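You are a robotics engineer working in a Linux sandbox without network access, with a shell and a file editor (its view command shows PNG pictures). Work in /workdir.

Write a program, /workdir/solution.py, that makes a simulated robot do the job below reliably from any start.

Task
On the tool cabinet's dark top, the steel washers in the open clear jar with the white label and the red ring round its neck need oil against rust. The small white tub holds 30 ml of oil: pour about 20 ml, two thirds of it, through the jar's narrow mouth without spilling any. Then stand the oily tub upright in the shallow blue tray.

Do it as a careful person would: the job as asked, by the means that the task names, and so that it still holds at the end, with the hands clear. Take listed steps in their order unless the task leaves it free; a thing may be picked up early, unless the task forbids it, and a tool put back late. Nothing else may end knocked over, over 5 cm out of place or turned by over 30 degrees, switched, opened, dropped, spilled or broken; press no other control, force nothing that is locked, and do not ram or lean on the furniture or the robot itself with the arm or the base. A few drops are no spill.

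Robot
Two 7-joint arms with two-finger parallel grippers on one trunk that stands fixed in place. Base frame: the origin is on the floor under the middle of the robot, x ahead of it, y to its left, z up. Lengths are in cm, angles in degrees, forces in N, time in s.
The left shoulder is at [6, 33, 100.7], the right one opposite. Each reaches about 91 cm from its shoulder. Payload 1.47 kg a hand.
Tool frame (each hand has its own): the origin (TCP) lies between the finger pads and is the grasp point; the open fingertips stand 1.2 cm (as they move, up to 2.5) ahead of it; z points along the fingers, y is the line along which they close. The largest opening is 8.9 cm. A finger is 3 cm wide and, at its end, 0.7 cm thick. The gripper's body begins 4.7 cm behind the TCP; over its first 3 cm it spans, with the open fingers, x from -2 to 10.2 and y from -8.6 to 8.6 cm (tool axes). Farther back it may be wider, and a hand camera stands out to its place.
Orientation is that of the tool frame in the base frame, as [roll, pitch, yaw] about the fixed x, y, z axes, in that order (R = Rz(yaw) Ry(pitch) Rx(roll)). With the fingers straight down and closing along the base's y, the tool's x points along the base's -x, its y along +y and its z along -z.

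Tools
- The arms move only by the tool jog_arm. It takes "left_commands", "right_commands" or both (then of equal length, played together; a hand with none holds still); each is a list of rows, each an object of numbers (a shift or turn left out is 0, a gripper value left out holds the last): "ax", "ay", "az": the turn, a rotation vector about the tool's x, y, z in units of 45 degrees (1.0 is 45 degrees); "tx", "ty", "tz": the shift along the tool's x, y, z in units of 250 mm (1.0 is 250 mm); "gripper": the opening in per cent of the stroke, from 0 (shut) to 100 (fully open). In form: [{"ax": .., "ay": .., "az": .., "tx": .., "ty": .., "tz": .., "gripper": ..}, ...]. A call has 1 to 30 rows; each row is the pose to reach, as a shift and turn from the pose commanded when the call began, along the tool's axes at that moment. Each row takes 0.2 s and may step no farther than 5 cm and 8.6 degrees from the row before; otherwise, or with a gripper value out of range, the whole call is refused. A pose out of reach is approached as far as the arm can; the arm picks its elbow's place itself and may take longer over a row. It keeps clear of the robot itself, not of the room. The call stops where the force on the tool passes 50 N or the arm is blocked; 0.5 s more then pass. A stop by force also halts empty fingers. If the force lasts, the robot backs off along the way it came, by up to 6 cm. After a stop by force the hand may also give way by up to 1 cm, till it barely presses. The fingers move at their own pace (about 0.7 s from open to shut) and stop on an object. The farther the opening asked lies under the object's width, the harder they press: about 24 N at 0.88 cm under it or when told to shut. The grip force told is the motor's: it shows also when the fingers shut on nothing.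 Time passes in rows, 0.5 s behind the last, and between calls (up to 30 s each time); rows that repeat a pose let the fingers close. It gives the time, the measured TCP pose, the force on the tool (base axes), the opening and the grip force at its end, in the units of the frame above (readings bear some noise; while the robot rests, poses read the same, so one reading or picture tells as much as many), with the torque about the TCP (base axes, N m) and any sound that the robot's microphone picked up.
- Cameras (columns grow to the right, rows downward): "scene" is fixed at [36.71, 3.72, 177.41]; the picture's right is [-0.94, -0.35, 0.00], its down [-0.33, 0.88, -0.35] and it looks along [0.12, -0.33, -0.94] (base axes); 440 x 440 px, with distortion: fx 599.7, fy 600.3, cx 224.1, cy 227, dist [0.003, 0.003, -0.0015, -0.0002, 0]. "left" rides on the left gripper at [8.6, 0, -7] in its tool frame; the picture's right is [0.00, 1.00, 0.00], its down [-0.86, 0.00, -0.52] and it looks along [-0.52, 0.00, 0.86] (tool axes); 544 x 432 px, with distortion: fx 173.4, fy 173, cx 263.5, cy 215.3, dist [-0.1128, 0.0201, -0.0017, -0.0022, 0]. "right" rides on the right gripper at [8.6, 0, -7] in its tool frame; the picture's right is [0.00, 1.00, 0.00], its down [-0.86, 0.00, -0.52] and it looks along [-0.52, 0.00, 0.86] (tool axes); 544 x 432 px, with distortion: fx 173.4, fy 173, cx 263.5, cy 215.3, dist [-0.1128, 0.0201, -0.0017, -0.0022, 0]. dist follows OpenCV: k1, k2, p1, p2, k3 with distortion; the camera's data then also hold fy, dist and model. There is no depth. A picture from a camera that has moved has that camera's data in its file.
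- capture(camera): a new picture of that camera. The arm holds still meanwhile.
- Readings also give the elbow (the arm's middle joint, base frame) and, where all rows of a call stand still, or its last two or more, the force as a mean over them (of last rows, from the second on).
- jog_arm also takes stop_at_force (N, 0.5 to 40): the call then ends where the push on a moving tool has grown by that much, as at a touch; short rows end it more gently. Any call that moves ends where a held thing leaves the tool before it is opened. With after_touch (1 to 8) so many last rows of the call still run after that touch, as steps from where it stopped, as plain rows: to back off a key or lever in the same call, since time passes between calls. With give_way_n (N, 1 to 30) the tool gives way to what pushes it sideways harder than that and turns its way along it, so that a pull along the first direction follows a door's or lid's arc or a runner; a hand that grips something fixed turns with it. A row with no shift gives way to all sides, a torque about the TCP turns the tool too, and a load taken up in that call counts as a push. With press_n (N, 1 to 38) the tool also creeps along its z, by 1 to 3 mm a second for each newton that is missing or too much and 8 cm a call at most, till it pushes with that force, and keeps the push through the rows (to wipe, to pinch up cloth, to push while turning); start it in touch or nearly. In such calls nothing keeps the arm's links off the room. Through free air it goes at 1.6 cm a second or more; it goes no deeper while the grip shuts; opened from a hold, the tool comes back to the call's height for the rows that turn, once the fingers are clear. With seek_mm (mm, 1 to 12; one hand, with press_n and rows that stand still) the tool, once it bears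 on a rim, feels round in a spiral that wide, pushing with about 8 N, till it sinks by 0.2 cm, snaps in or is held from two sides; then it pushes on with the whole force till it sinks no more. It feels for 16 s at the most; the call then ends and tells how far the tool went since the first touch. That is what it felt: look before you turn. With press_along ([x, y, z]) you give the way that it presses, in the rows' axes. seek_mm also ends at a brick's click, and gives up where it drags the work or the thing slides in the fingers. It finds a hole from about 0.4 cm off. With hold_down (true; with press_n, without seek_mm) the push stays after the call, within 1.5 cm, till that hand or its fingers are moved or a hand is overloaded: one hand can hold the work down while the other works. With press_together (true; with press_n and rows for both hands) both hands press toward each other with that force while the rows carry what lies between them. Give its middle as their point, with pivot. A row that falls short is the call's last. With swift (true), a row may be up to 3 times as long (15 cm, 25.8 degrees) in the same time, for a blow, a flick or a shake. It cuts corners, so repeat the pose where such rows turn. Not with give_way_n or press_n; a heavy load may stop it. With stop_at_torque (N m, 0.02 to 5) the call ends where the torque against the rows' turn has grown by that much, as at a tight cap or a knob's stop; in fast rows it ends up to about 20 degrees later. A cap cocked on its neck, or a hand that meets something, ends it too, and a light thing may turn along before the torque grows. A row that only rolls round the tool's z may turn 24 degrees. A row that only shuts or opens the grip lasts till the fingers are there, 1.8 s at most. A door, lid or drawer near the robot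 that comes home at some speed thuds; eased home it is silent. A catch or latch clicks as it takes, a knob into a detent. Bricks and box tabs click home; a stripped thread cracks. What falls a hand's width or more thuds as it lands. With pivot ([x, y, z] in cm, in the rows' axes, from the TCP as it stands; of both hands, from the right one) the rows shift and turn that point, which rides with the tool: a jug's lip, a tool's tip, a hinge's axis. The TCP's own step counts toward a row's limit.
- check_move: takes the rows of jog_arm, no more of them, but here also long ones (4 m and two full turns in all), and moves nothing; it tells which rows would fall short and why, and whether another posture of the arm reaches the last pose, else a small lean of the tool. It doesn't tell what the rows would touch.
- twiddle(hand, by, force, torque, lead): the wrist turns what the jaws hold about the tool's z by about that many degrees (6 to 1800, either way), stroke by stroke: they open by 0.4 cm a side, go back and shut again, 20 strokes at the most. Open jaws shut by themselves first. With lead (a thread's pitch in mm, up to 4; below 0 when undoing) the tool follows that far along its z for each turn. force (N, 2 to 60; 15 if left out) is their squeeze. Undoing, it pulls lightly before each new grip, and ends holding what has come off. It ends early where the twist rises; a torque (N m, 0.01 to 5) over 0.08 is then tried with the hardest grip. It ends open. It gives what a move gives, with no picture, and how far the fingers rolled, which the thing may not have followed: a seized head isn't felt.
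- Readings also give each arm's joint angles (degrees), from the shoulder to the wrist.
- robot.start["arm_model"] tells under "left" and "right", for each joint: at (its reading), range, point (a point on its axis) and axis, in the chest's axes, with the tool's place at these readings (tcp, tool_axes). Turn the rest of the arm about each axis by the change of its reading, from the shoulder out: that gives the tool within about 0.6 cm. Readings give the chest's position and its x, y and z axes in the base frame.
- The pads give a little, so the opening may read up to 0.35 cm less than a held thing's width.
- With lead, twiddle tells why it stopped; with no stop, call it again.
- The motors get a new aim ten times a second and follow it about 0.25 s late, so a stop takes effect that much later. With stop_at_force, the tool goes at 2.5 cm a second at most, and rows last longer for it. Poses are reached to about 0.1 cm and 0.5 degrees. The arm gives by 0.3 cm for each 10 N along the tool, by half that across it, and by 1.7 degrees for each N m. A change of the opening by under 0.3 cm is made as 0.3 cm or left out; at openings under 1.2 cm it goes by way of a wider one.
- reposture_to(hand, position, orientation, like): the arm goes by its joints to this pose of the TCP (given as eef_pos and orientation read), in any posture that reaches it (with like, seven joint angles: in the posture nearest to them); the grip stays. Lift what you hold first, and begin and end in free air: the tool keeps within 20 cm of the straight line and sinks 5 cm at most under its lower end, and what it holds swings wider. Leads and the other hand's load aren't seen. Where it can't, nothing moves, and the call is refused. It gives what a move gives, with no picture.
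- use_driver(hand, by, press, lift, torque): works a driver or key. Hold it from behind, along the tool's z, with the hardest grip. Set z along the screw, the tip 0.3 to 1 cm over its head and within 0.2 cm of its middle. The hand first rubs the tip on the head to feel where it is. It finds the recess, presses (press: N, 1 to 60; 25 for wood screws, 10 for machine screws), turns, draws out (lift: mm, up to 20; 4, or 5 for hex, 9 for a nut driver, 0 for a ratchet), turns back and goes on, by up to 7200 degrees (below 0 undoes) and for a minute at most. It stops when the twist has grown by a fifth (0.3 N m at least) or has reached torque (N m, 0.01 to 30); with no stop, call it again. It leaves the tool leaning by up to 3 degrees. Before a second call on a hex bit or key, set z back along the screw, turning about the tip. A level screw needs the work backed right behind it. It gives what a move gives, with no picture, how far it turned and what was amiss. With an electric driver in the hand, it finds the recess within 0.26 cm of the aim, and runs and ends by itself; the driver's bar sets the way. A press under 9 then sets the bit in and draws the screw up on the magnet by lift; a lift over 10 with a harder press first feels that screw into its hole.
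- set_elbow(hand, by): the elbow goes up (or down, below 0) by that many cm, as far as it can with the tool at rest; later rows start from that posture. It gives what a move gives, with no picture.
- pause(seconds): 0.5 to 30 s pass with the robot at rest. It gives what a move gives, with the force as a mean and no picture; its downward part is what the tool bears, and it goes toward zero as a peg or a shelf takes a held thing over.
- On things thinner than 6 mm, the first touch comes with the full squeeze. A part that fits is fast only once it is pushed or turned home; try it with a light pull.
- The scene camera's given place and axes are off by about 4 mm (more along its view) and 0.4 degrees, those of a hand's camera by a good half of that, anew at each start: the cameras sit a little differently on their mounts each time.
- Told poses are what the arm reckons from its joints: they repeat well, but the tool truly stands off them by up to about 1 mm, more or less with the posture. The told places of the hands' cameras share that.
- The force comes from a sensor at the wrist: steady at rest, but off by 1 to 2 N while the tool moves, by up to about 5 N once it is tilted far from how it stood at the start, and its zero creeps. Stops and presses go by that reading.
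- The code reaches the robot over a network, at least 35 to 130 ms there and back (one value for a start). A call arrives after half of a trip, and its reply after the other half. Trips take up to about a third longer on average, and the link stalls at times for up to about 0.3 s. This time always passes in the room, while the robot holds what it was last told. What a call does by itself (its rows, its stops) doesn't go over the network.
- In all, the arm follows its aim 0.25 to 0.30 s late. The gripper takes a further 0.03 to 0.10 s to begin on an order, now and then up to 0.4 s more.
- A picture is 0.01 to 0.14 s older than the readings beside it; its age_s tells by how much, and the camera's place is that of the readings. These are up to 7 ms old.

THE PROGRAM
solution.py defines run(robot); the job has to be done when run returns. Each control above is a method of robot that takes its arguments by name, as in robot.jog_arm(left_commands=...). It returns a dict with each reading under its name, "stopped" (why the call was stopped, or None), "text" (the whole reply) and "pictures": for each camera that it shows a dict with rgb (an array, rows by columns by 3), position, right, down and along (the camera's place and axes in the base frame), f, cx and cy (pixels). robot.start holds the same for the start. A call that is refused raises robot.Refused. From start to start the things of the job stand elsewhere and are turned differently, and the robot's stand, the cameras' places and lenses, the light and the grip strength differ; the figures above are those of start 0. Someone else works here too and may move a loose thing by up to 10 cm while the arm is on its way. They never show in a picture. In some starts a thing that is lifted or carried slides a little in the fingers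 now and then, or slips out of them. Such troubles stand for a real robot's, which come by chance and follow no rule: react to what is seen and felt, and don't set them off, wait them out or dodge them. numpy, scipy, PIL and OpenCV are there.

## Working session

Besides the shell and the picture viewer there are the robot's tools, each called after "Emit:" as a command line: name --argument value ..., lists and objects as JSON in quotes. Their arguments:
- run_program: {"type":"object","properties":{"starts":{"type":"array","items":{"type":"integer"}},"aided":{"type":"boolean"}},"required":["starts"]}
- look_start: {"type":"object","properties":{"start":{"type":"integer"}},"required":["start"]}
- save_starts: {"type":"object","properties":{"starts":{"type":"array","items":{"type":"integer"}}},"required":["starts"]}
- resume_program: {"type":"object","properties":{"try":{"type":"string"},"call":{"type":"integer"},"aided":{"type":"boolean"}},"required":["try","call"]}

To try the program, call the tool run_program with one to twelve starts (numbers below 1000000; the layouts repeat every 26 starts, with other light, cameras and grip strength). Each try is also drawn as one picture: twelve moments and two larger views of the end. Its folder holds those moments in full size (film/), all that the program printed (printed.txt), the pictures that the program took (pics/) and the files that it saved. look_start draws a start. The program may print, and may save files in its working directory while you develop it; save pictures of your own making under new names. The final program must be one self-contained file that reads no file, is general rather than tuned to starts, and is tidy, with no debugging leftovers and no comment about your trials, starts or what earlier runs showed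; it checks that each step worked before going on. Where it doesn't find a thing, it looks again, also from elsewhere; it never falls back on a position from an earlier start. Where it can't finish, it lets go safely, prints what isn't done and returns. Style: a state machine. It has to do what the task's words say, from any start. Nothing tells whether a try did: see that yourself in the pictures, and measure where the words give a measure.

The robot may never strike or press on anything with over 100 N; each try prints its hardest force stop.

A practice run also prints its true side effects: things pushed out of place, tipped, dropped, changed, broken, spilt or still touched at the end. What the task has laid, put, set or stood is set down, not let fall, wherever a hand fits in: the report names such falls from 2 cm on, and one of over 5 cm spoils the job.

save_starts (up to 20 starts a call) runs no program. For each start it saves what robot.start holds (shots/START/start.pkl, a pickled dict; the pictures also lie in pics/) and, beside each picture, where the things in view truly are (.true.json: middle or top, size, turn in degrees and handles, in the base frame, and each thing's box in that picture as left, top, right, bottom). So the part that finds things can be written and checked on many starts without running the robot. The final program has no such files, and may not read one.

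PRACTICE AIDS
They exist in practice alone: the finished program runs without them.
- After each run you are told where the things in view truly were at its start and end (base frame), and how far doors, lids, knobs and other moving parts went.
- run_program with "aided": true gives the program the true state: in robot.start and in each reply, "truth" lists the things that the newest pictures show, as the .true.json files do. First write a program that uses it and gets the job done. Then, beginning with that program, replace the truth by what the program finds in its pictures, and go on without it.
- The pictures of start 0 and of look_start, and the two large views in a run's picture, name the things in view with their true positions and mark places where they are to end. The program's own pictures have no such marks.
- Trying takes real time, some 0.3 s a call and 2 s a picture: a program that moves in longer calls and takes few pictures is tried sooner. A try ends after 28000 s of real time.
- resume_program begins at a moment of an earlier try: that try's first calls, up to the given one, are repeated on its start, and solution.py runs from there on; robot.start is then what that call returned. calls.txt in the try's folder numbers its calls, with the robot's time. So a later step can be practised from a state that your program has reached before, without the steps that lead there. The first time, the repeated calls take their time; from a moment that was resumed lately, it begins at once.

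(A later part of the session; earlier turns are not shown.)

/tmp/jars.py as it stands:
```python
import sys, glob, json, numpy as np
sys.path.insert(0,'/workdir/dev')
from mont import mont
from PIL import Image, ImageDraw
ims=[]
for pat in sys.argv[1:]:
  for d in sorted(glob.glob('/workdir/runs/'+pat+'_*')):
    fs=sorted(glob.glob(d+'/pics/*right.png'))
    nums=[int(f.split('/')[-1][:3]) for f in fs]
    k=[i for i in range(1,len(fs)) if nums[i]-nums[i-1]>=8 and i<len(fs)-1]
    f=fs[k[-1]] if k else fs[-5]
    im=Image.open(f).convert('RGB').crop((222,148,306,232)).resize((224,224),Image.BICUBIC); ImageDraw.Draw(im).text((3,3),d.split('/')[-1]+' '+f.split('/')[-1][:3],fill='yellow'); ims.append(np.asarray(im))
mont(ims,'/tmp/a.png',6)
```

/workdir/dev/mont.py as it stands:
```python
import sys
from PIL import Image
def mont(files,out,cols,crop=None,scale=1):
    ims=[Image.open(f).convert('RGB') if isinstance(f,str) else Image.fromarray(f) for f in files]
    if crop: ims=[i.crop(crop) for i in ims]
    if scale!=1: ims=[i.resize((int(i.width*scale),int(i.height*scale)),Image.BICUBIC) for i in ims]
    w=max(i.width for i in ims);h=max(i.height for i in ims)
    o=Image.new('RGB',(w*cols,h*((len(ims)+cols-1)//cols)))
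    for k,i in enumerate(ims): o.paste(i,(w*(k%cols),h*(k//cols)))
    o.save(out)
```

View /tmp/b.png

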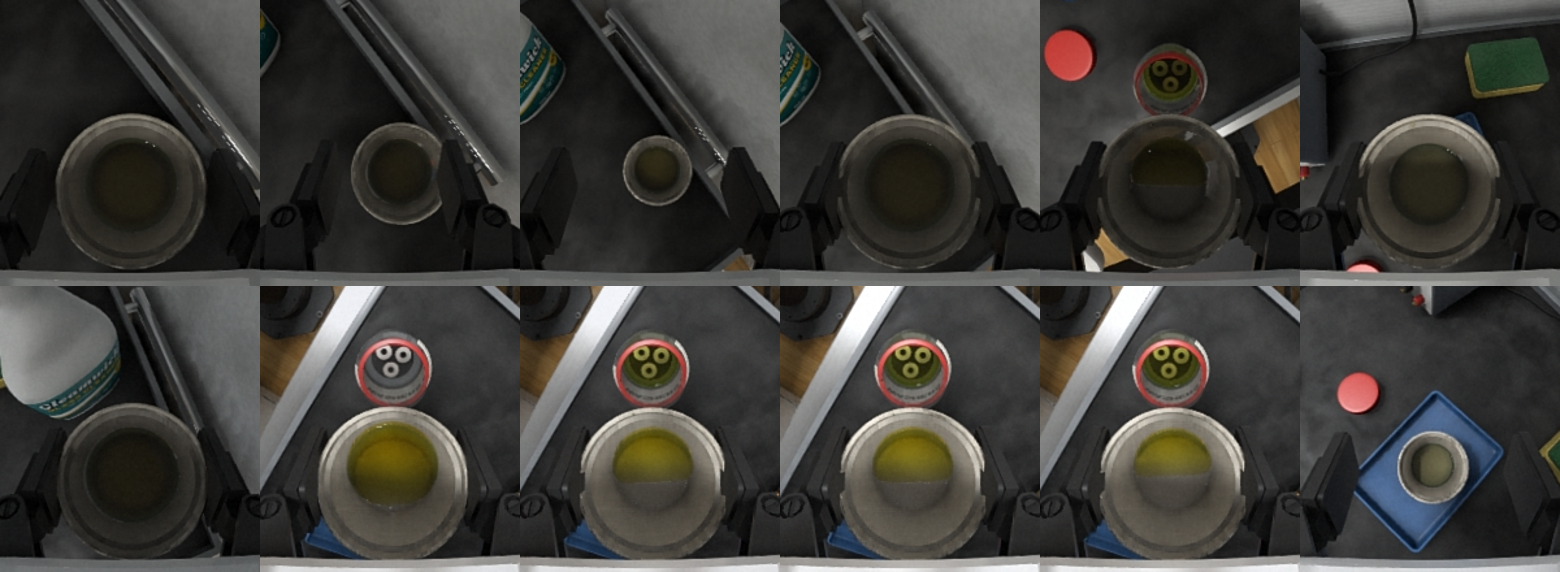

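View /tmp/a.png

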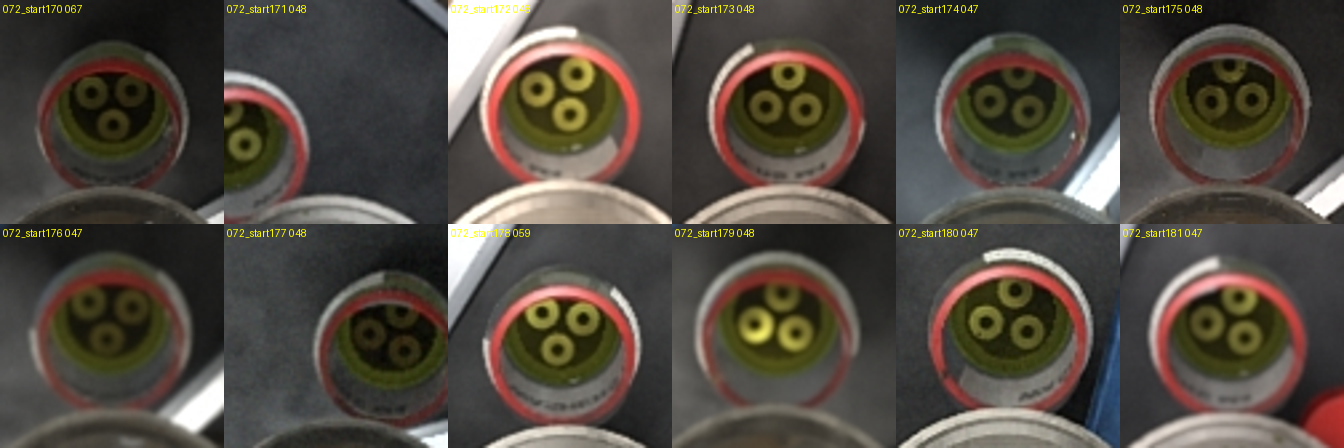

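Emit:
run_program --starts '[182,183,184,185,186,187,188,189,190,191,192,193]'

```text
start 182: the program ran to its end; ended at 93 s after 55 calls; force stops 0; side effects: none; picture: runs/073_start182/film.png
truly, at the start (base frame, cm): tub middle [57.0, -33.5, 87.2], turned 166.0 degrees; washer jar middle [49.9, -22.6, 89.6], turned 68.0 degrees; parts tray middle [62.0, -11.3, 85.9], turned -82.0 degrees; jar lid middle [61.0, 2.0, 85.7], turned -90.0 degrees; washer middle [50.3, -21.5, 85.5], turned 68.0 degrees; washer middle [48.8, -22.8, 85.5], turned 68.0 degrees; washer middle [50.6, -23.5, 85.5], turned 68.0 degrees; spray bottle trigger middle [69.5, -30.5, 107.5], turned to -0.0 degrees (shut 0.0, open 20.0); supply amps knob middle [73.8, 8.9, 91.0], turned to -45.0 degrees (shut -45.0, open 45.0)
truly, at the end (base frame, cm): tub middle [62.0, -11.2, 87.6], turned -157.0 degrees; washer jar middle [49.9, -22.6, 89.6], turned 68.0 degrees; parts tray middle [62.0, -11.3, 85.9], turned -82.0 degrees; jar lid middle [61.0, 2.0, 85.7], turned -90.0 degrees; spray bottle middle [70.7, -34.0, 98.5], turned -70.0 degrees; washer middle [48.7, -22.8, 85.5], turned 68.0 degrees; sponge middle [77.7, -22.0, 86.6]; supply amps knob middle [73.8, 8.9, 91.0], turned to -45.0 degrees (shut -45.0, open 45.0); bench power supply plug middle [92.5, -7.0, 103.0], turned -90.0 degrees; top tool cabinet drawer middle [58.8, -10.0, 75.3], slid to 0.0 (shut 0.0, open 37.5); supply volts knob middle [73.8, 15.1, 91.0], turned to -45.0 degrees (shut -45.0, open 45.0); bench power supply cord middle [89.8, -4.0, 89.4]; bench power supply middle [81.9, 12.0, 92.3], turned -90.0 degrees; supply power switch middle [74.7, 16.8, 87.5], turned to -14.0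 degrees (shut -14.0, open 14.0); second tool cabinet drawer middle [58.8, -10.0, 64.4], slid to 0.0 (shut 0.0, open 37.5)
truly, parts that move: spray bottle trigger turns from 0 (shut) to 20 (open) degrees: -0 at the start, -0 to -0 on the way, -0 at the end; supply amps knob turns from -45 (shut) to 45 (open) degrees: -45 at the start, -45 to -45 on the way, -45 at the end; top tool cabinet drawer slides from 0 (shut) to 375 (open) mm: 0 at the start, 0 to 0 on the way, 0 at the end; supply volts knob turns from -45 (shut) to 45 (open) degrees: -45 at the start, -45 to -45 on the way, -45 at the end; supply power switch turns from -14 (shut) to 14 (open) degrees: -14 at the start, -14 to -14 on the way, -14 at the end; second tool cabinet drawer slides from 0 (shut) to 375 (open) mm: 0 at the start, 0 to 0 on the way, 0 at the end; third tool cabinet drawer slides from 0 (shut) to 375 (open) mm: 0 at the start, 0 to 0 on the way, 0 at the end
Done: about 19 ml of 30 ml are poured into the jar.
Done: the tub stands in the tray.

start 183: the program ran to its end; ended at 92 s after 54 calls; force stops 0; side effects: none; picture: runs/073_start183/film.png
truly, at the start (base frame, cm): tub middle [62.9, -37.1, 87.2], turned 133.0 degrees; washer jar middle [55.8, -9.3, 89.6], turned -77.0 degrees; parts tray middle [69.1, -21.0, 85.9], turned -90.0 degrees; washer middle [54.7, -9.0, 85.5], turned -77.0 degrees; washer middle [56.6, -8.5, 85.5], turned -77.0 degrees; washer middle [56.1, -10.4, 85.5], turned -77.0 degrees
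truly, at the end (base frame, cm): tub middle [69.7, -21.1, 87.6], turned -173.0 degrees; washer jar middle [55.8, -9.3, 89.6], turned -77.0 degrees; parts tray middle [69.1, -21.0, 85.9], turned -90.0 degrees; spray bottle trigger middle [73.9, -35.5, 107.5], turned to -0.0 degrees (shut 0.0, open 20.0); spray bottle middle [75.1, -39.0, 98.5], turned -70.0 degrees; sponge middle [82.1, -27.0, 86.6]; jar lid middle [66.0, -3.0, 85.7], turned -90.0 degrees; bench power supply plug middle [97.5, -12.0, 103.0], turned -90.0 degrees; supply amps knob middle [78.8, 3.9, 91.0], turned to -45.0 degrees (shut -45.0, open 45.0); top tool cabinet drawer middle [63.8, -15.0, 75.3], slid to 0.0 (shut 0.0, open 37.5); bench power supply cord middle [94.8, -9.0, 89.4]; supply volts knob middle [78.8, 10.1, 91.0], turned to -45.0 degrees (shut -45.0, open 45.0); bench power supply middle [86.9, 7.0, 92.3], turned -90.0 degrees; supply power switch middle [79.7, 11.8, 87.5], turned to -14.0 degrees (shut -14.0, open 14.0); second tool cabinet drawer middle [63.8, -15.0, 64.4], slid to 0.0 (shut 0.0, open 37.5)
truly, parts that move: spray bottle trigger turns from 0 (shut) to 20 (open) degrees: -0 at the start, -0 to -0 on the way, -0 at the end; top tool cabinet drawer slides from 0 (shut) to 375 (open) mm: 0 at the start, 0 to 0 on the way, 0 at the end; supply amps knob turns from -45 (shut) to 45 (open) degrees: -45 at the start, -45 to -45 on the way, -45 at the end; supply volts knob turns from -45 (shut) to 45 (open) degrees: -45 at the start, -45 to -45 on the way, -45 at the end; supply power switch turns from -14 (shut) to 14 (open) degrees: -14 at the start, -14 to -14 on the way, -14 at the end; second tool cabinet drawer slides from 0 (shut) to 375 (open) mm: 0 at the start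, 0 to 0 on the way, 0 at the end; third tool cabinet drawer slides from 0 (shut) to 375 (open) mm: 0 at the start, 0 to 0 on the way, 0 at the end
Done: about 19 ml of 30 ml are poured into the jar.
Done: the tub stands in the tray.

start 184: the program ran to its end; ended at 117 s after 64 calls; force stops 0; side effects: none; picture: runs/073_start184/film.png
truly, at the start (base frame, cm): tub middle [67.0, -36.1, 87.2], turned 8.0 degrees; washer jar middle [57.0, -2.3, 89.6], turned 83.0 degrees; parts tray middle [76.5, -15.1, 85.9], turned -23.0 degrees
truly, at the end (base frame, cm): tub middle [77.4, -15.8, 87.6], turned 13.0 degrees; washer jar middle [57.0, -2.3, 89.6], turned 83.0 degrees; parts tray middle [76.5, -15.1, 85.9], turned -23.0 degrees; spray bottle trigger middle [84.1, -30.5, 107.5], turned to -0.0 degrees (shut 0.0, open 20.0); bench power supply plug middle [97.5, -7.0, 103.0], turned -90.0 degrees; spray bottle middle [85.3, -34.0, 98.5], turned -70.0 degrees; sponge middle [92.4, -22.0, 86.6]; bench power supply cord middle [94.8, -4.0, 89.4]; supply amps knob middle [78.8, 8.9, 91.0], turned to -45.0 degrees (shut -45.0, open 45.0); jar lid middle [66.0, 2.0, 85.7], turned -90.0 degrees; bench power supply middle [86.9, 12.0, 92.3], turned -90.0 degrees; supply volts knob middle [78.8, 15.1, 91.0], turned to -45.0 degrees (shut -45.0, open 45.0); top tool cabinet drawer middle [63.8, -10.0, 75.3], slid to 0.0 (shut 0.0, open 37.5); supply power switch middle [79.7, 16.8, 87.5], turned to -14.0 degrees (shut -14.0, open 14.0); second tool cabinet drawer middle [63.8, -10.0, 64.4], slid to 0.0 (shut 0.0, open 37.5)
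truly, parts that move: top tool cabinet drawer slides from 0 (shut) to 375 (open) mm: 0 at the start, 0 to 0 on the way, 0 at the end; supply amps knob turns from -45 (shut) to 45 (open) degrees: -45 at the start, -45 to -45 on the way, -45 at the end; spray bottle trigger turns from 0 (shut) to 20 (open) degrees: -0 at the start, -0 to -0 on the way, -0 at the end; supply volts knob turns from -45 (shut) to 45 (open) degrees: -45 at the start, -45 to -45 on the way, -45 at the end; supply power switch turns from -14 (shut) to 14 (open) degrees: -14 at the start, -14 to -14 on the way, -14 at the end; second tool cabinet drawer slides from 0 (shut) to 375 (open) mm: 0 at the start, 0 to 0 on the way, 0 at the end; third tool cabinet drawer slides from 0 (shut) to 375 (open) mm: 0 at the start, 0 to 0 on the way, 0 at the end
Done: about 20 ml of 30 ml are poured into the jar.
Done: the tub stands in the tray.

start 185: the program ran to its end; ended at 100 s after 58 calls; force stops 0; side effects: none; picture: runs/073_start185/film.png
truly, at the start (base frame, cm): tub middle [61.6, -25.4, 87.2], turned -6.0 degrees; washer jar middle [57.8, -13.2, 89.6], turned 172.0 degrees; parts tray middle [76.4, -16.6, 85.9], turned -178.0 degrees
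truly, at the end (base frame, cm): tub middle [76.0, -16.7, 87.6], turned -29.0 degrees; washer jar middle [57.8, -13.2, 89.6], turned 172.0 degrees; parts tray middle [76.4, -16.6, 85.9], turned -178.0 degrees; spray bottle trigger middle [80.8, -26.9, 107.5], turned to -0.0 degrees (shut 0.0, open 20.0); spray bottle middle [82.0, -30.4, 98.5], turned -70.0 degrees; bench power supply plug middle [97.5, -7.0, 103.0], turned -90.0 degrees; sponge middle [89.0, -18.4, 86.6]; bench power supply cord middle [94.8, -4.0, 89.4]; jar lid middle [66.0, 2.0, 85.7], turned -90.0 degrees; supply amps knob middle [78.8, 8.9, 91.0], turned to -45.0 degrees (shut -45.0, open 45.0); bench power supply middle [86.9, 12.0, 92.3], turned -90.0 degrees; top tool cabinet drawer middle [63.8, -10.0, 75.3], slid to 0.0 (shut 0.0, open 37.5); supply volts knob middle [78.8, 15.1, 91.0], turned to -45.0 degrees (shut -45.0, open 45.0); supply power switch middle [79.7, 16.8, 87.5], turned to -14.0 degrees (shut -14.0, open 14.0); second tool cabinet drawer middle [63.8, -10.0, 64.4], slid to 0.0 (shut 0.0, open 37.5)
truly, parts that move: spray bottle trigger turns from 0 (shut) to 20 (open) degrees: -0 at the start, -0 to -0 on the way, -0 at the end; top tool cabinet drawer slides from 0 (shut) to 375 (open) mm: 0 at the start, 0 to 0 on the way, 0 at the end; supply amps knob turns from -45 (shut) to 45 (open) degrees: -45 at the start, -45 to -45 on the way, -45 at the end; supply volts knob turns from -45 (shut) to 45 (open) degrees: -45 at the start, -45 to -45 on the way, -45 at the end; supply power switch turns from -14 (shut) to 14 (open) degrees: -14 at the start, -14 to -14 on the way, -14 at the end; second tool cabinet drawer slides from 0 (shut) to 375 (open) mm: 0 at the start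, 0 to 0 on the way, 0 at the end; third tool cabinet drawer slides from 0 (shut) to 375 (open) mm: 0 at the start, 0 to 0 on the way, 0 at the end
Done: about 20 ml of 30 ml are poured into the jar.
Done: the tub stands in the tray.

start 186: the program ran to its end; ended at 97 s after 54 calls; force stops 0; side effects: none; picture: runs/073_start186/film.png
truly, at the start (base frame, cm): tub middle [67.5, -35.5, 87.2], turned 93.0 degrees; washer jar middle [61.0, -7.5, 89.6], turned 101.0 degrees; parts tray middle [74.2, -14.5, 85.9], turned -5.0 degrees; washer middle [60.8, -6.4, 85.5], turned 101.0 degrees; washer middle [60.1, -8.3, 85.5], turned 101.0 degrees
truly, at the end (base frame, cm): tub middle [74.4, -14.6, 87.6], turned 178.0 degrees; washer jar middle [61.0, -7.5, 89.6], turned 101.0 degrees; parts tray middle [74.2, -14.5, 85.9], turned -5.0 degrees; spray bottle middle [80.8, -34.0, 98.5], turned -70.0 degrees; sponge middle [87.8, -22.0, 86.6]; jar lid middle [71.0, 2.0, 85.7], turned -90.0 degrees; bench power supply plug middle [102.5, -7.0, 103.0], turned -90.0 degrees; supply amps knob middle [83.8, 8.9, 91.0], turned to -45.0 degrees (shut -45.0, open 45.0); top tool cabinet drawer middle [68.8, -10.0, 75.3], slid to 0.0 (shut 0.0, open 37.5); bench power supply cord middle [99.8, -4.0, 89.4]; supply volts knob middle [83.8, 15.1, 91.0], turned to -45.0 degrees (shut -45.0, open 45.0); bench power supply middle [91.9, 12.0, 92.3], turned -90.0 degrees; supply power switch middle [84.7, 16.8, 87.5], turned to -14.0 degrees (shut -14.0, open 14.0); second tool cabinet drawer middle [68.8, -10.0, 64.4], slid to 0.0 (shut 0.0, open 37.5)
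truly, parts that move: spray bottle trigger turns from 0 (shut) to 20 (open) degrees: -0 at the start, -0 to -0 on the way, -0 at the end; top tool cabinet drawer slides from 0 (shut) to 375 (open) mm: 0 at the start, 0 to 0 on the way, 0 at the end; supply amps knob turns from -45 (shut) to 45 (open) degrees: -45 at the start, -45 to -45 on the way, -45 at the end; supply volts knob turns from -45 (shut) to 45 (open) degrees: -45 at the start, -45 to -45 on the way, -45 at the end; second tool cabinet drawer slides from 0 (shut) to 375 (open) mm: 0 at the start, 0 to 0 on the way, 0 at the end; third tool cabinet drawer slides from 0 (shut) to 375 (open) mm: 0 at the start, 0 to 0 on the way, 0 at the end; supply power switch turns from -14 (shut) to 14 (open) degrees: -14 at the start, -14 to -14 on the way, -14 at the end
Done: about 19 ml of 29 ml are poured into the jar.
Done: the tub stands in the tray.

start 187: the program ran to its end; ended at 91 s after 54 calls; force stops 0; side effects: none; picture: runs/073_start187/film.png
truly, at the start (base frame, cm): tub middle [64.0, -36.0, 87.2], turned 18.0 degrees; washer jar middle [60.3, -20.4, 89.6], turned 16.0 degrees; parts tray middle [77.6, -25.3, 85.9], turned 1.0 degrees; jar lid middle [71.0, -3.0, 85.7], turned -90.0 degrees; washer middle [59.5, -19.6, 85.5], turned 16.0 degrees
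truly, at the end (base frame, cm): tub middle [78.1, -25.0, 87.6], turned 25.0 degrees; washer jar middle [60.3, -20.4, 89.6], turned 16.0 degrees; parts tray middle [77.6, -25.3, 85.9], turned 1.0 degrees; spray bottle trigger middle [81.9, -35.5, 107.5], turned to -0.0 degrees (shut 0.0, open 20.0); spray bottle middle [83.1, -39.0, 98.5], turned -70.0 degrees; sponge middle [90.1, -27.0, 86.6]; bench power supply plug middle [102.5, -12.0, 103.0], turned -90.0 degrees; jar lid middle [71.0, -3.0, 85.7], turned -90.0 degrees; bench power supply cord middle [99.8, -9.0, 89.4]; supply amps knob middle [83.8, 3.9, 91.0], turned to -45.0 degrees (shut -45.0, open 45.0); top tool cabinet drawer middle [68.8, -15.0, 75.3], slid to 0.0 (shut 0.0, open 37.5); bench power supply middle [91.9, 7.0, 92.3], turned -90.0 degrees; supply volts knob middle [83.8, 10.1, 91.0], turned to -45.0 degrees (shut -45.0, open 45.0); supply power switch middle [84.7, 11.8, 87.5], turned to -14.0 degrees (shut -14.0, open 14.0); second tool cabinet drawer middle [68.8, -15.0, 64.4], slid to 0.0 (shut 0.0, open 37.5)
truly, parts that move: spray bottle trigger turns from 0 (shut) to 20 (open) degrees: -0 at the start, -0 to -0 on the way, -0 at the end; top tool cabinet drawer slides from 0 (shut) to 375 (open) mm: 0 at the start, 0 to 0 on the way, 0 at the end; supply amps knob turns from -45 (shut) to 45 (open) degrees: -45 at the start, -45 to -45 on the way, -45 at the end; supply volts knob turns from -45 (shut) to 45 (open) degrees: -45 at the start, -45 to -45 on the way, -45 at the end; supply power switch turns from -14 (shut) to 14 (open) degrees: -14 at the start, -14 to -14 on the way, -14 at the end; second tool cabinet drawer slides from 0 (shut) to 375 (open) mm: 0 at the start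, 0 to 0 on the way, 0 at the end; third tool cabinet drawer slides from 0 (shut) to 375 (open) mm: 0 at the start, 0 to 0 on the way, 0 at the end
Done: about 20 ml of 30 ml are poured into the jar.
Done: the tub stands in the tray.

start 188: the program ran to its end; ended at 93 s after 54 calls; force stops 0; side effects: none; picture: runs/073_start188/film.png
truly, at the start (base frame, cm): tub middle [55.7, -43.0, 87.2], turned -141.0 degrees; washer jar middle [55.5, -17.9, 89.6], turned 143.0 degrees; parts tray middle [70.1, -18.5, 85.9], turned 52.0 degrees
truly, at the end (base frame, cm): tub middle [70.2, -18.4, 87.6], turned -60.0 degrees; washer jar middle [55.5, -17.9, 89.6], turned 143.0 degrees; parts tray middle [70.1, -18.5, 85.9], turned 52.0 degrees; spray bottle middle [76.7, -39.0, 98.5], turned -70.0 degrees; sponge middle [83.8, -27.0, 86.6]; jar lid middle [66.0, -3.0, 85.7], turned -90.0 degrees; bench power supply plug middle [97.5, -12.0, 103.0], turned -90.0 degrees; supply amps knob middle [78.8, 3.9, 91.0], turned to -45.0 degrees (shut -45.0, open 45.0); bench power supply cord middle [94.8, -9.0, 89.4]; top tool cabinet drawer middle [63.8, -15.0, 75.3], slid to 0.0 (shut 0.0, open 37.5); supply volts knob middle [78.8, 10.1, 91.0], turned to -45.0 degrees (shut -45.0, open 45.0); bench power supply middle [86.9, 7.0, 92.3], turned -90.0 degrees; supply power switch middle [79.7, 11.8, 87.5], turned to -14.0 degrees (shut -14.0, open 14.0); second tool cabinet drawer middle [63.8, -15.0, 64.4], slid to 0.0 (shut 0.0, open 37.5)
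truly, parts that move: spray bottle trigger turns from 0 (shut) to 20 (open) degrees: -0 at the start, -0 to -0 on the way, -0 at the end; top tool cabinet drawer slides from 0 (shut) to 375 (open) mm: 0 at the start, 0 to 0 on the way, 0 at the end; supply amps knob turns from -45 (shut) to 45 (open) degrees: -45 at the start, -45 to -45 on the way, -45 at the end; supply volts knob turns from -45 (shut) to 45 (open) degrees: -45 at the start, -45 to -45 on the way, -45 at the end; supply power switch turns from -14 (shut) to 14 (open) degrees: -14 at the start, -14 to -14 on the way, -14 at the end; second tool cabinet drawer slides from 0 (shut) to 375 (open) mm: 0 at the start, 0 to 0 on the way, 0 at the end; third tool cabinet drawer slides from 0 (shut) to 375 (open) mm: 0 at the start, 0 to 0 on the way, 0 at the end
Done: about 20 ml of 29 ml are poured into the jar.
Done: the tub stands in the tray.

start 189: the program ran to its end; ended at 88 s after 54 calls; force stops 0; side effects: none; picture: runs/073_start189/film.png
truly, at the start (base frame, cm): tub middle [61.7, -22.9, 87.2], turned -108.0 degrees; washer jar middle [62.2, -12.2, 89.6], turned -160.0 degrees; parts tray middle [74.6, -22.1, 85.9], turned -103.0 degrees
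truly, at the end (base frame, cm): tub middle [74.5, -22.1, 87.6], turned -91.0 degrees; washer jar middle [62.2, -12.2, 89.6], turned -160.0 degrees; parts tray middle [74.6, -22.1, 85.9], turned -103.0 degrees; spray bottle trigger middle [80.7, -35.5, 107.5], turned to -0.0 degrees (shut 0.0, open 20.0); spray bottle middle [81.9, -39.0, 98.5], turned -70.0 degrees; sponge middle [88.9, -27.0, 86.6]; jar lid middle [71.0, -3.0, 85.7], turned -90.0 degrees; bench power supply plug middle [102.5, -12.0, 103.0], turned -90.0 degrees; supply amps knob middle [83.8, 3.9, 91.0], turned to -45.0 degrees (shut -45.0, open 45.0); top tool cabinet drawer middle [68.8, -15.0, 75.3], slid to 0.0 (shut 0.0, open 37.5); bench power supply cord middle [99.8, -9.0, 89.4]; bench power supply middle [91.9, 7.0, 92.3], turned -90.0 degrees; supply volts knob middle [83.8, 10.1, 91.0], turned to -45.0 degrees (shut -45.0, open 45.0); supply power switch middle [84.7, 11.8, 87.5], turned to -14.0 degrees (shut -14.0, open 14.0); second tool cabinet drawer middle [68.8, -15.0, 64.4], slid to 0.0 (shut 0.0, open 37.5)
truly, parts that move: top tool cabinet drawer slides from 0 (shut) to 375 (open) mm: 0 at the start, 0 to 0 on the way, 0 at the end; spray bottle trigger turns from 0 (shut) to 20 (open) degrees: -0 at the start, -0 to -0 on the way, -0 at the end; supply amps knob turns from -45 (shut) to 45 (open) degrees: -45 at the start, -45 to -45 on the way, -45 at the end; supply volts knob turns from -45 (shut) to 45 (open) degrees: -45 at the start, -45 to -45 on the way, -45 at the end; supply power switch turns from -14 (shut) to 14 (open) degrees: -14 at the start, -14 to -14 on the way, -14 at the end; second tool cabinet drawer slides from 0 (shut) to 375 (open) mm: 0 at the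 start, 0 to 0 on the way, 0 at the end; third tool cabinet drawer slides from 0 (shut) to 375 (open) mm: 0 at the start, 0 to 0 on the way, 0 at the end
Done: about 20 ml of 30 ml are poured into the jar.
Done: the tub stands in the tray.

start 190: the program ran to its end; ended at 95 s after 54 calls; force stops 0; side effects: none; picture: runs/073_start190/film.png
truly, at the start (base frame, cm): tub middle [52.3, -29.3, 87.2], turned 16.0 degrees; washer jar middle [52.6, -3.4, 89.6], turned -90.0 degrees; parts tray middle [65.8, -16.9, 85.9], turned -98.0 degrees; washer middle [51.6, -2.8, 85.5], turned -90.0 degrees; washer middle [52.6, -4.5, 85.5], turned -90.0 degrees; washer middle [53.6, -2.8, 85.5], turned -90.0 degrees; jar lid middle [61.0, 2.0, 85.7], turned -90.0 degrees; spray bottle trigger middle [69.0, -30.5, 107.5], turned to -0.0 degrees (shut 0.0, open 20.0)
truly, at the end (base frame, cm): tub middle [65.8, -17.3, 87.6], turned -35.0 degrees; washer jar middle [52.6, -3.4, 89.6], turned -90.0 degrees; parts tray middle [65.8, -16.9, 85.9], turned -98.0 degrees; spray bottle trigger middle [69.0, -30.5, 107.5], turned to -0.0 degrees (shut 0.0, open 20.0); spray bottle middle [70.2, -34.0, 98.5], turned -70.0 degrees; sponge middle [77.2, -22.0, 86.6]; bench power supply plug middle [92.5, -7.0, 103.0], turned -90.0 degrees; jar lid middle [61.0, 2.0, 85.7], turned -90.0 degrees; supply amps knob middle [73.8, 8.9, 91.0], turned to -45.0 degrees (shut -45.0, open 45.0); bench power supply cord middle [89.8, -4.0, 89.4]; top tool cabinet drawer middle [58.8, -10.0, 75.3], slid to 0.0 (shut 0.0, open 37.5); bench power supply middle [81.9, 12.0, 92.3], turned -90.0 degrees; supply volts knob middle [73.8, 15.1, 91.0], turned to -45.0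 degrees (shut -45.0, open 45.0); supply power switch middle [74.7, 16.8, 87.5], turned to -14.0 degrees (shut -14.0, open 14.0); second tool cabinet drawer middle [58.8, -10.0, 64.4], slid to 0.0 (shut 0.0, open 37.5)
truly, parts that move: spray bottle trigger turns from 0 (shut) to 20 (open) degrees: -0 at the start, -0 to -0 on the way, -0 at the end; top tool cabinet drawer slides from 0 (shut) to 375 (open) mm: 0 at the start, 0 to 0 on the way, 0 at the end; supply amps knob turns from -45 (shut) to 45 (open) degrees: -45 at the start, -45 to -45 on the way, -45 at the end; supply volts knob turns from -45 (shut) to 45 (open) degrees: -45 at the start, -45 to -45 on the way, -45 at the end; supply power switch turns from -14 (shut) to 14 (open) degrees: -14 at the start, -14 to -14 on the way, -14 at the end; second tool cabinet drawer slides from 0 (shut) to 375 (open) mm: 0 at the start, 0 to 0 on the way, 0 at the end; third tool cabinet drawer slides from 0 (shut) to 375 (open) mm: 0 at the start, 0 to 0 on the way, 0 at the end
Done: about 19 ml of 29 ml are poured into the jar.
Done: the tub stands in the tray.

start 191: the program ran to its end; ended at 90 s after 54 calls; force stops 0; side effects: none; picture: runs/073_start191/film.png
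truly, at the start (base frame, cm): tub middle [66.9, -37.8, 87.2], turned -24.0 degrees; washer jar middle [66.7, -27.8, 89.6], turned 108.0 degrees; parts tray middle [65.4, -12.8, 85.9], turned -112.0 degrees; jar lid middle [66.0, 2.0, 85.7], turned -90.0 degrees; washer middle [65.9, -28.7, 85.5], turned 108.0 degrees
truly, at the end (base frame, cm): tub middle [65.7, -12.7, 87.6], turned -69.0 degrees; washer jar middle [66.7, -27.8, 89.6], turned 108.0 degrees; parts tray middle [65.4, -12.8, 85.9], turned -112.0 degrees; spray bottle trigger middle [80.8, -25.3, 107.5], turned to -0.0 degrees (shut 0.0, open 20.0); jar lid middle [66.0, 2.0, 85.7], turned -90.0 degrees; spray bottle middle [82.0, -28.8, 98.5], turned -70.0 degrees; supply amps knob middle [78.8, 8.9, 91.0], turned to -45.0 degrees (shut -45.0, open 45.0); sponge middle [89.0, -16.7, 86.6]; top tool cabinet drawer middle [63.8, -10.0, 75.3], slid to 0.0 (shut 0.0, open 37.5); bench power supply plug middle [97.5, -7.0, 103.0], turned -90.0 degrees; supply volts knob middle [78.8, 15.1, 91.0], turned to -45.0 degrees (shut -45.0, open 45.0); bench power supply cord middle [94.8, -4.0, 89.4]; bench power supply middle [86.9, 12.0, 92.3], turned -90.0 degrees; supply power switch middle [79.7, 16.8, 87.5], turned to -14.0 degrees (shut -14.0, open 14.0); second tool cabinet drawer middle [63.8, -10.0, 64.4], slid to 0.0 (shut 0.0, open 37.5)
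truly, parts that move: top tool cabinet drawer slides from 0 (shut) to 375 (open) mm: 0 at the start, 0 to 0 on the way, 0 at the end; supply amps knob turns from -45 (shut) to 45 (open) degrees: -45 at the start, -45 to -45 on the way, -45 at the end; spray bottle trigger turns from 0 (shut) to 20 (open) degrees: -0 at the start, -0 to -0 on the way, -0 at the end; supply volts knob turns from -45 (shut) to 45 (open) degrees: -45 at the start, -45 to -45 on the way, -45 at the end; supply power switch turns from -14 (shut) to 14 (open) degrees: -14 at the start, -14 to -14 on the way, -14 at the end; second tool cabinet drawer slides from 0 (shut) to 375 (open) mm: 0 at the start, 0 to 0 on the way, 0 at the end; third tool cabinet drawer slides from 0 (shut) to 375 (open) mm: 0 at the start, 0 to 0 on the way, 0 at the end
Done: about 20 ml of 28 ml are poured into the jar.
Done: the tub stands in the tray.

start 192: the program ran to its end; ended at 97 s after 58 calls; force stops 0; side effects: none; picture: runs/073_start192/film.png
truly, at the start (base frame, cm): tub middle [50.1, -22.6, 87.2], turned 19.0 degrees; washer jar middle [63.1, -18.0, 89.6], turned -19.0 degrees; parts tray middle [75.7, -6.3, 85.9], turned 94.0 degrees; jar lid middle [61.0, 2.0, 85.7], turned -90.0 degrees
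truly, at the end (base frame, cm): tub middle [75.7, -6.1, 87.6], turned 3.0 degrees; washer jar middle [63.1, -18.0, 89.6], turned -19.0 degrees; parts tray middle [75.7, -6.3, 85.9], turned 94.0 degrees; bench power supply plug middle [92.5, -7.0, 103.0], turned -90.0 degrees; supply amps knob middle [73.8, 8.9, 91.0], turned to -45.0 degrees (shut -45.0, open 45.0); bench power supply cord middle [89.8, -4.0, 89.4]; bench power supply middle [81.9, 12.0, 92.3], turned -90.0 degrees; spray bottle trigger middle [79.8, -30.5, 107.5], turned to -0.0 degrees (shut 0.0, open 20.0); supply volts knob middle [73.8, 15.1, 91.0], turned to -45.0 degrees (shut -45.0, open 45.0); jar lid middle [61.0, 2.0, 85.7], turned -90.0 degrees; sponge middle [87.6, -21.9, 86.6]; supply power switch middle [74.7, 16.8, 87.5], turned to -14.0 degrees (shut -14.0, open 14.0); spray bottle middle [81.0, -34.0, 98.5], turned -70.0 degrees; top tool cabinet drawer middle [58.8, -10.0, 75.3], slid to 0.0 (shut 0.0, open 37.5)
truly, parts that move: top tool cabinet drawer slides from 0 (shut) to 375 (open) mm: 0 at the start, 0 to 0 on the way, 0 at the end; supply amps knob turns from -45 (shut) to 45 (open) degrees: -45 at the start, -45 to -45 on the way, -45 at the end; spray bottle trigger turns from 0 (shut) to 20 (open) degrees: -0 at the start, -0 to -0 on the way, -0 at the end; supply volts knob turns from -45 (shut) to 45 (open) degrees: -45 at the start, -45 to -45 on the way, -45 at the end; supply power switch turns from -14 (shut) to 14 (open) degrees: -14 at the start, -14 to -14 on the way, -14 at the end; second tool cabinet drawer slides from 0 (shut) to 375 (open) mm: 0 at the start, 0 to 0 on the way, 0 at the end; third tool cabinet drawer slides from 0 (shut) to 375 (open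) mm: 0 at the start, 0 to 0 on the way, 0 at the end
Done: about 19 ml of 30 ml are poured into the jar.
Done: the tub stands in the tray.

start 193: the program ran to its end; ended at 94 s after 54 calls; force stops 0; side effects: none; picture: runs/073_start193/film.png
truly, at the start (base frame, cm): tub middle [61.1, -41.2, 87.2], turned 169.0 degrees; washer jar middle [52.5, -14.1, 89.6], turned -6.0 degrees; parts tray middle [69.6, -17.5, 85.9], turned 105.0 degrees; washer middle [52.0, -13.1, 85.5], turned -6.0 degrees; washer middle [51.8, -15.0, 85.5], turned -6.0 degrees; washer middle [53.6, -14.2, 85.5], turned -6.0 degrees; jar lid middle [61.0, -3.0, 85.7], turned -90.0 degrees
truly, at the end (base frame, cm): tub middle [69.6, -17.6, 87.6], turned -177.0 degrees; washer jar middle [52.5, -14.1, 89.6], turned -6.0 degrees; parts tray middle [69.6, -17.5, 85.9], turned 105.0 degrees; spray bottle trigger middle [79.9, -35.5, 107.5], turned to -0.0 degrees (shut 0.0, open 20.0); bench power supply plug middle [92.5, -12.0, 103.0], turned -90.0 degrees; jar lid middle [61.0, -3.0, 85.7], turned -90.0 degrees; supply amps knob middle [73.8, 3.9, 91.0], turned to -45.0 degrees (shut -45.0, open 45.0); spray bottle middle [81.1, -39.0, 98.5], turned -70.0 degrees; sponge middle [86.3, -27.1, 86.6]; bench power supply cord middle [89.8, -9.0, 89.4]; bench power supply middle [81.9, 7.0, 92.3], turned -90.0 degrees; supply volts knob middle [73.8, 10.1, 91.0], turned to -45.0 degrees (shut -45.0, open 45.0); top tool cabinet drawer middle [58.8, -15.0, 75.3], slid to 0.0 (shut 0.0, open 37.5); supply power switch middle [74.7, 11.8, 87.5], turned to -14.0 degrees (shut -14.0, open 14.0); second tool cabinet drawer middle [58.8, -15.0, 64.4], slid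 to 0.0 (shut 0.0, open 37.5)
truly, parts that move: spray bottle trigger turns from 0 (shut) to 20 (open) degrees: -0 at the start, -0 to -0 on the way, -0 at the end; top tool cabinet drawer slides from 0 (shut) to 375 (open) mm: 0 at the start, 0 to 0 on the way, 0 at the end; supply amps knob turns from -45 (shut) to 45 (open) degrees: -45 at the start, -45 to -45 on the way, -45 at the end; supply volts knob turns from -45 (shut) to 45 (open) degrees: -45 at the start, -45 to -45 on the way, -45 at the end; supply power switch turns from -14 (shut) to 14 (open) degrees: -14 at the start, -14 to -14 on the way, -14 at the end; second tool cabinet drawer slides from 0 (shut) to 375 (open) mm: 0 at the start, 0 to 0 on the way, 0 at the end; third tool cabinet drawer slides from 0 (shut) to 375 (open) mm: 0 at the start, 0 to 0 on the way, 0 at the end
Done: about 21 ml of 30 ml are poured into the jar.
Done: the tub stands in the tray.
```

```bash
cd /workdir; python /tmp/jars.py 073; for s in 184 185 192; do echo $s; ls runs/073_start$s/pics | grep png | tr '\n' ' '; echo; done; python - <<'E'
import sys,glob; sys.path.insert(0,'dev')
from mont import mont
fs=[sorted(glob.glob(d+'/pics/*right.png'))[-1] for d in sorted(glob.glob('runs/072_*')+glob.glob('runs/073_*'))]
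mont(fs,'/tmp/b.png',8,crop=(184,185,344,345),scale=1.1)
a=[]
for s in (184,185,192):
    f=sorted(glob.glob('runs/073_start%d/pics/*right.png'%s))
    f=[x for x in f if int(x.split('/')[-1][:3])>=33]
    a+= (f+[f[-1]]*9)[:9]
mont(a,'/tmp/c.png',9,crop=(179,140,349,350))
E
cmp solution.py /tmp/final_072.py && cmp solution.py runs/073_start193/solution.py && echo same; grep -n "open(\|pickle\|truth\|import " solution.py
```

```text
184
000_left.png 000_right.png 000_scene.png 004_scene.png 006_right.png 008_right.png 011_right.png 017_scene.png 018_right.png 021_scene.png 022_right.png 024_right.png 029_right.png 030_scene.png 031_right.png 035_right.png 040_right.png 048_right.png 052_right.png 060_right.png 063_scene.png 064_right.png 068_right.png 071_right.png 078_scene.png 079_right.png 
185
000_left.png 000_right.png 000_scene.png 004_scene.png 006_right.png 008_right.png 011_right.png 017_scene.png 018_right.png 021_scene.png 022_right.png 024_right.png 029_right.png 030_scene.png 031_right.png 034_right.png 039_right.png 043_right.png 051_right.png 054_scene.png 055_right.png 058_right.png 061_right.png 068_scene.png 069_right.png 
192
000_left.png 000_right.png 000_scene.png 004_scene.png 006_right.png 008_right.png 011_right.png 017_scene.png 018_right.png 021_scene.png 022_right.png 024_right.png 029_right.png 031_scene.png 032_right.png 036_right.png 040_right.png 044_right.png 052_right.png 055_scene.png 056_right.png 059_right.png 062_right.png 069_scene.png 070_right.png 
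same
6:from collections import Counter
8:import cv2
9:import numpy as np
10:from scipy import ndimage, optimize
11:from scipy.spatial.transform import Rotation
```

View /tmp/a.png

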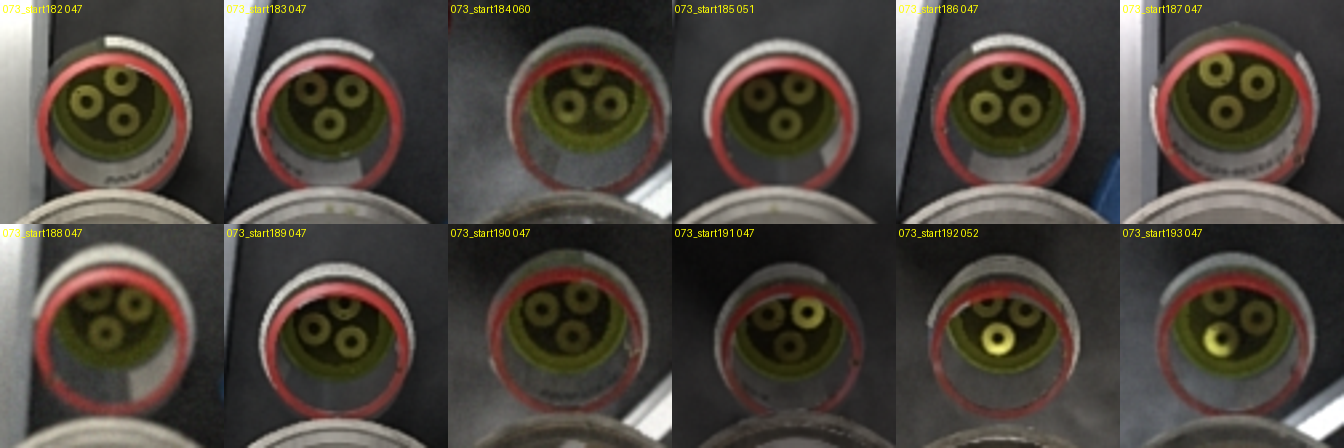

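View /tmp/b.png

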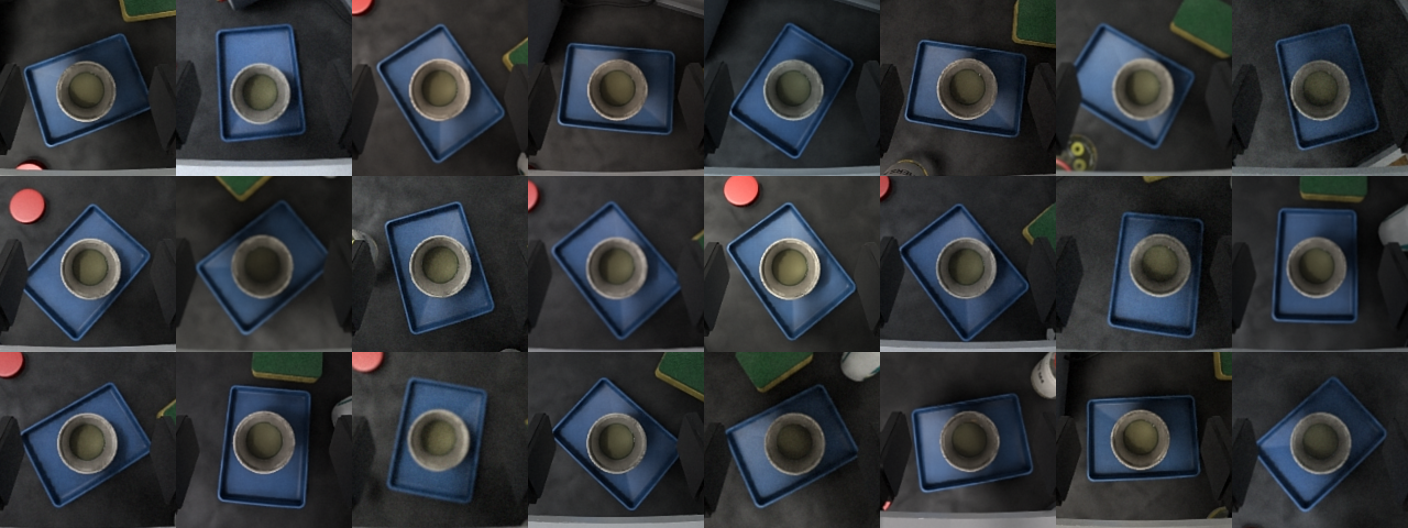

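View /tmp/c.png

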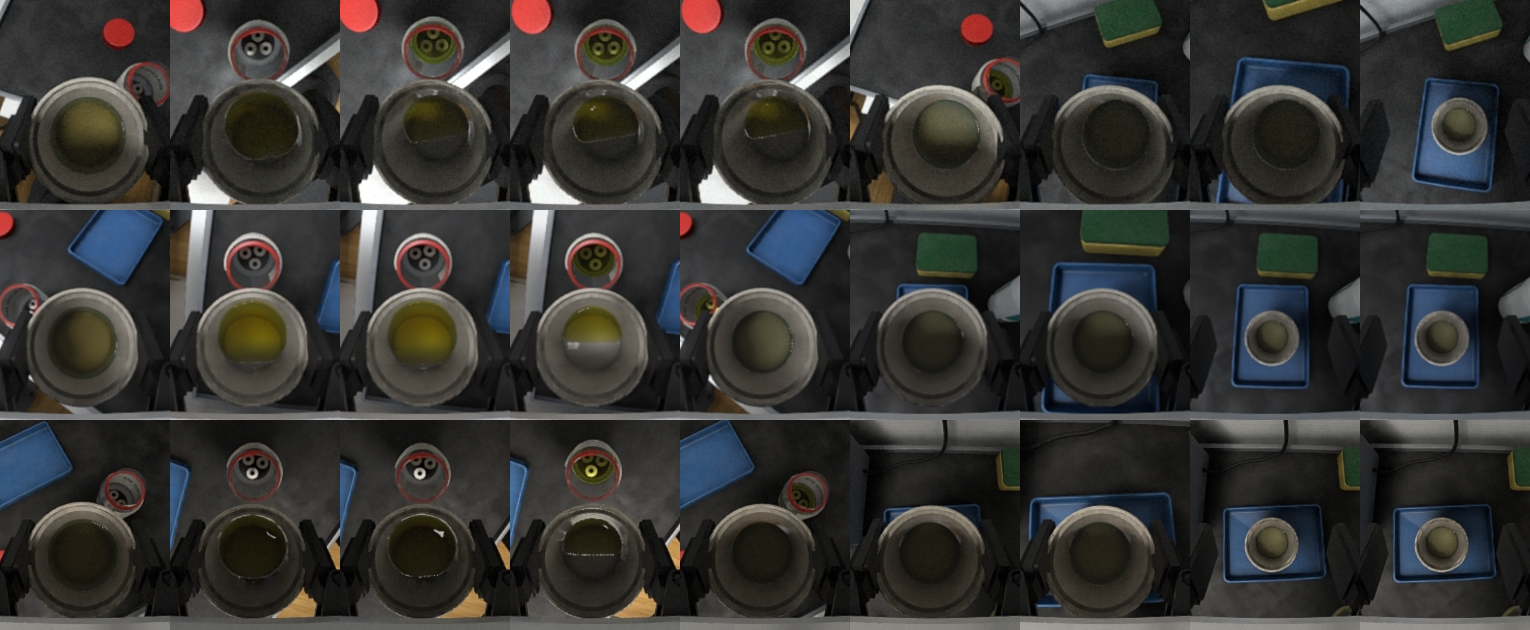

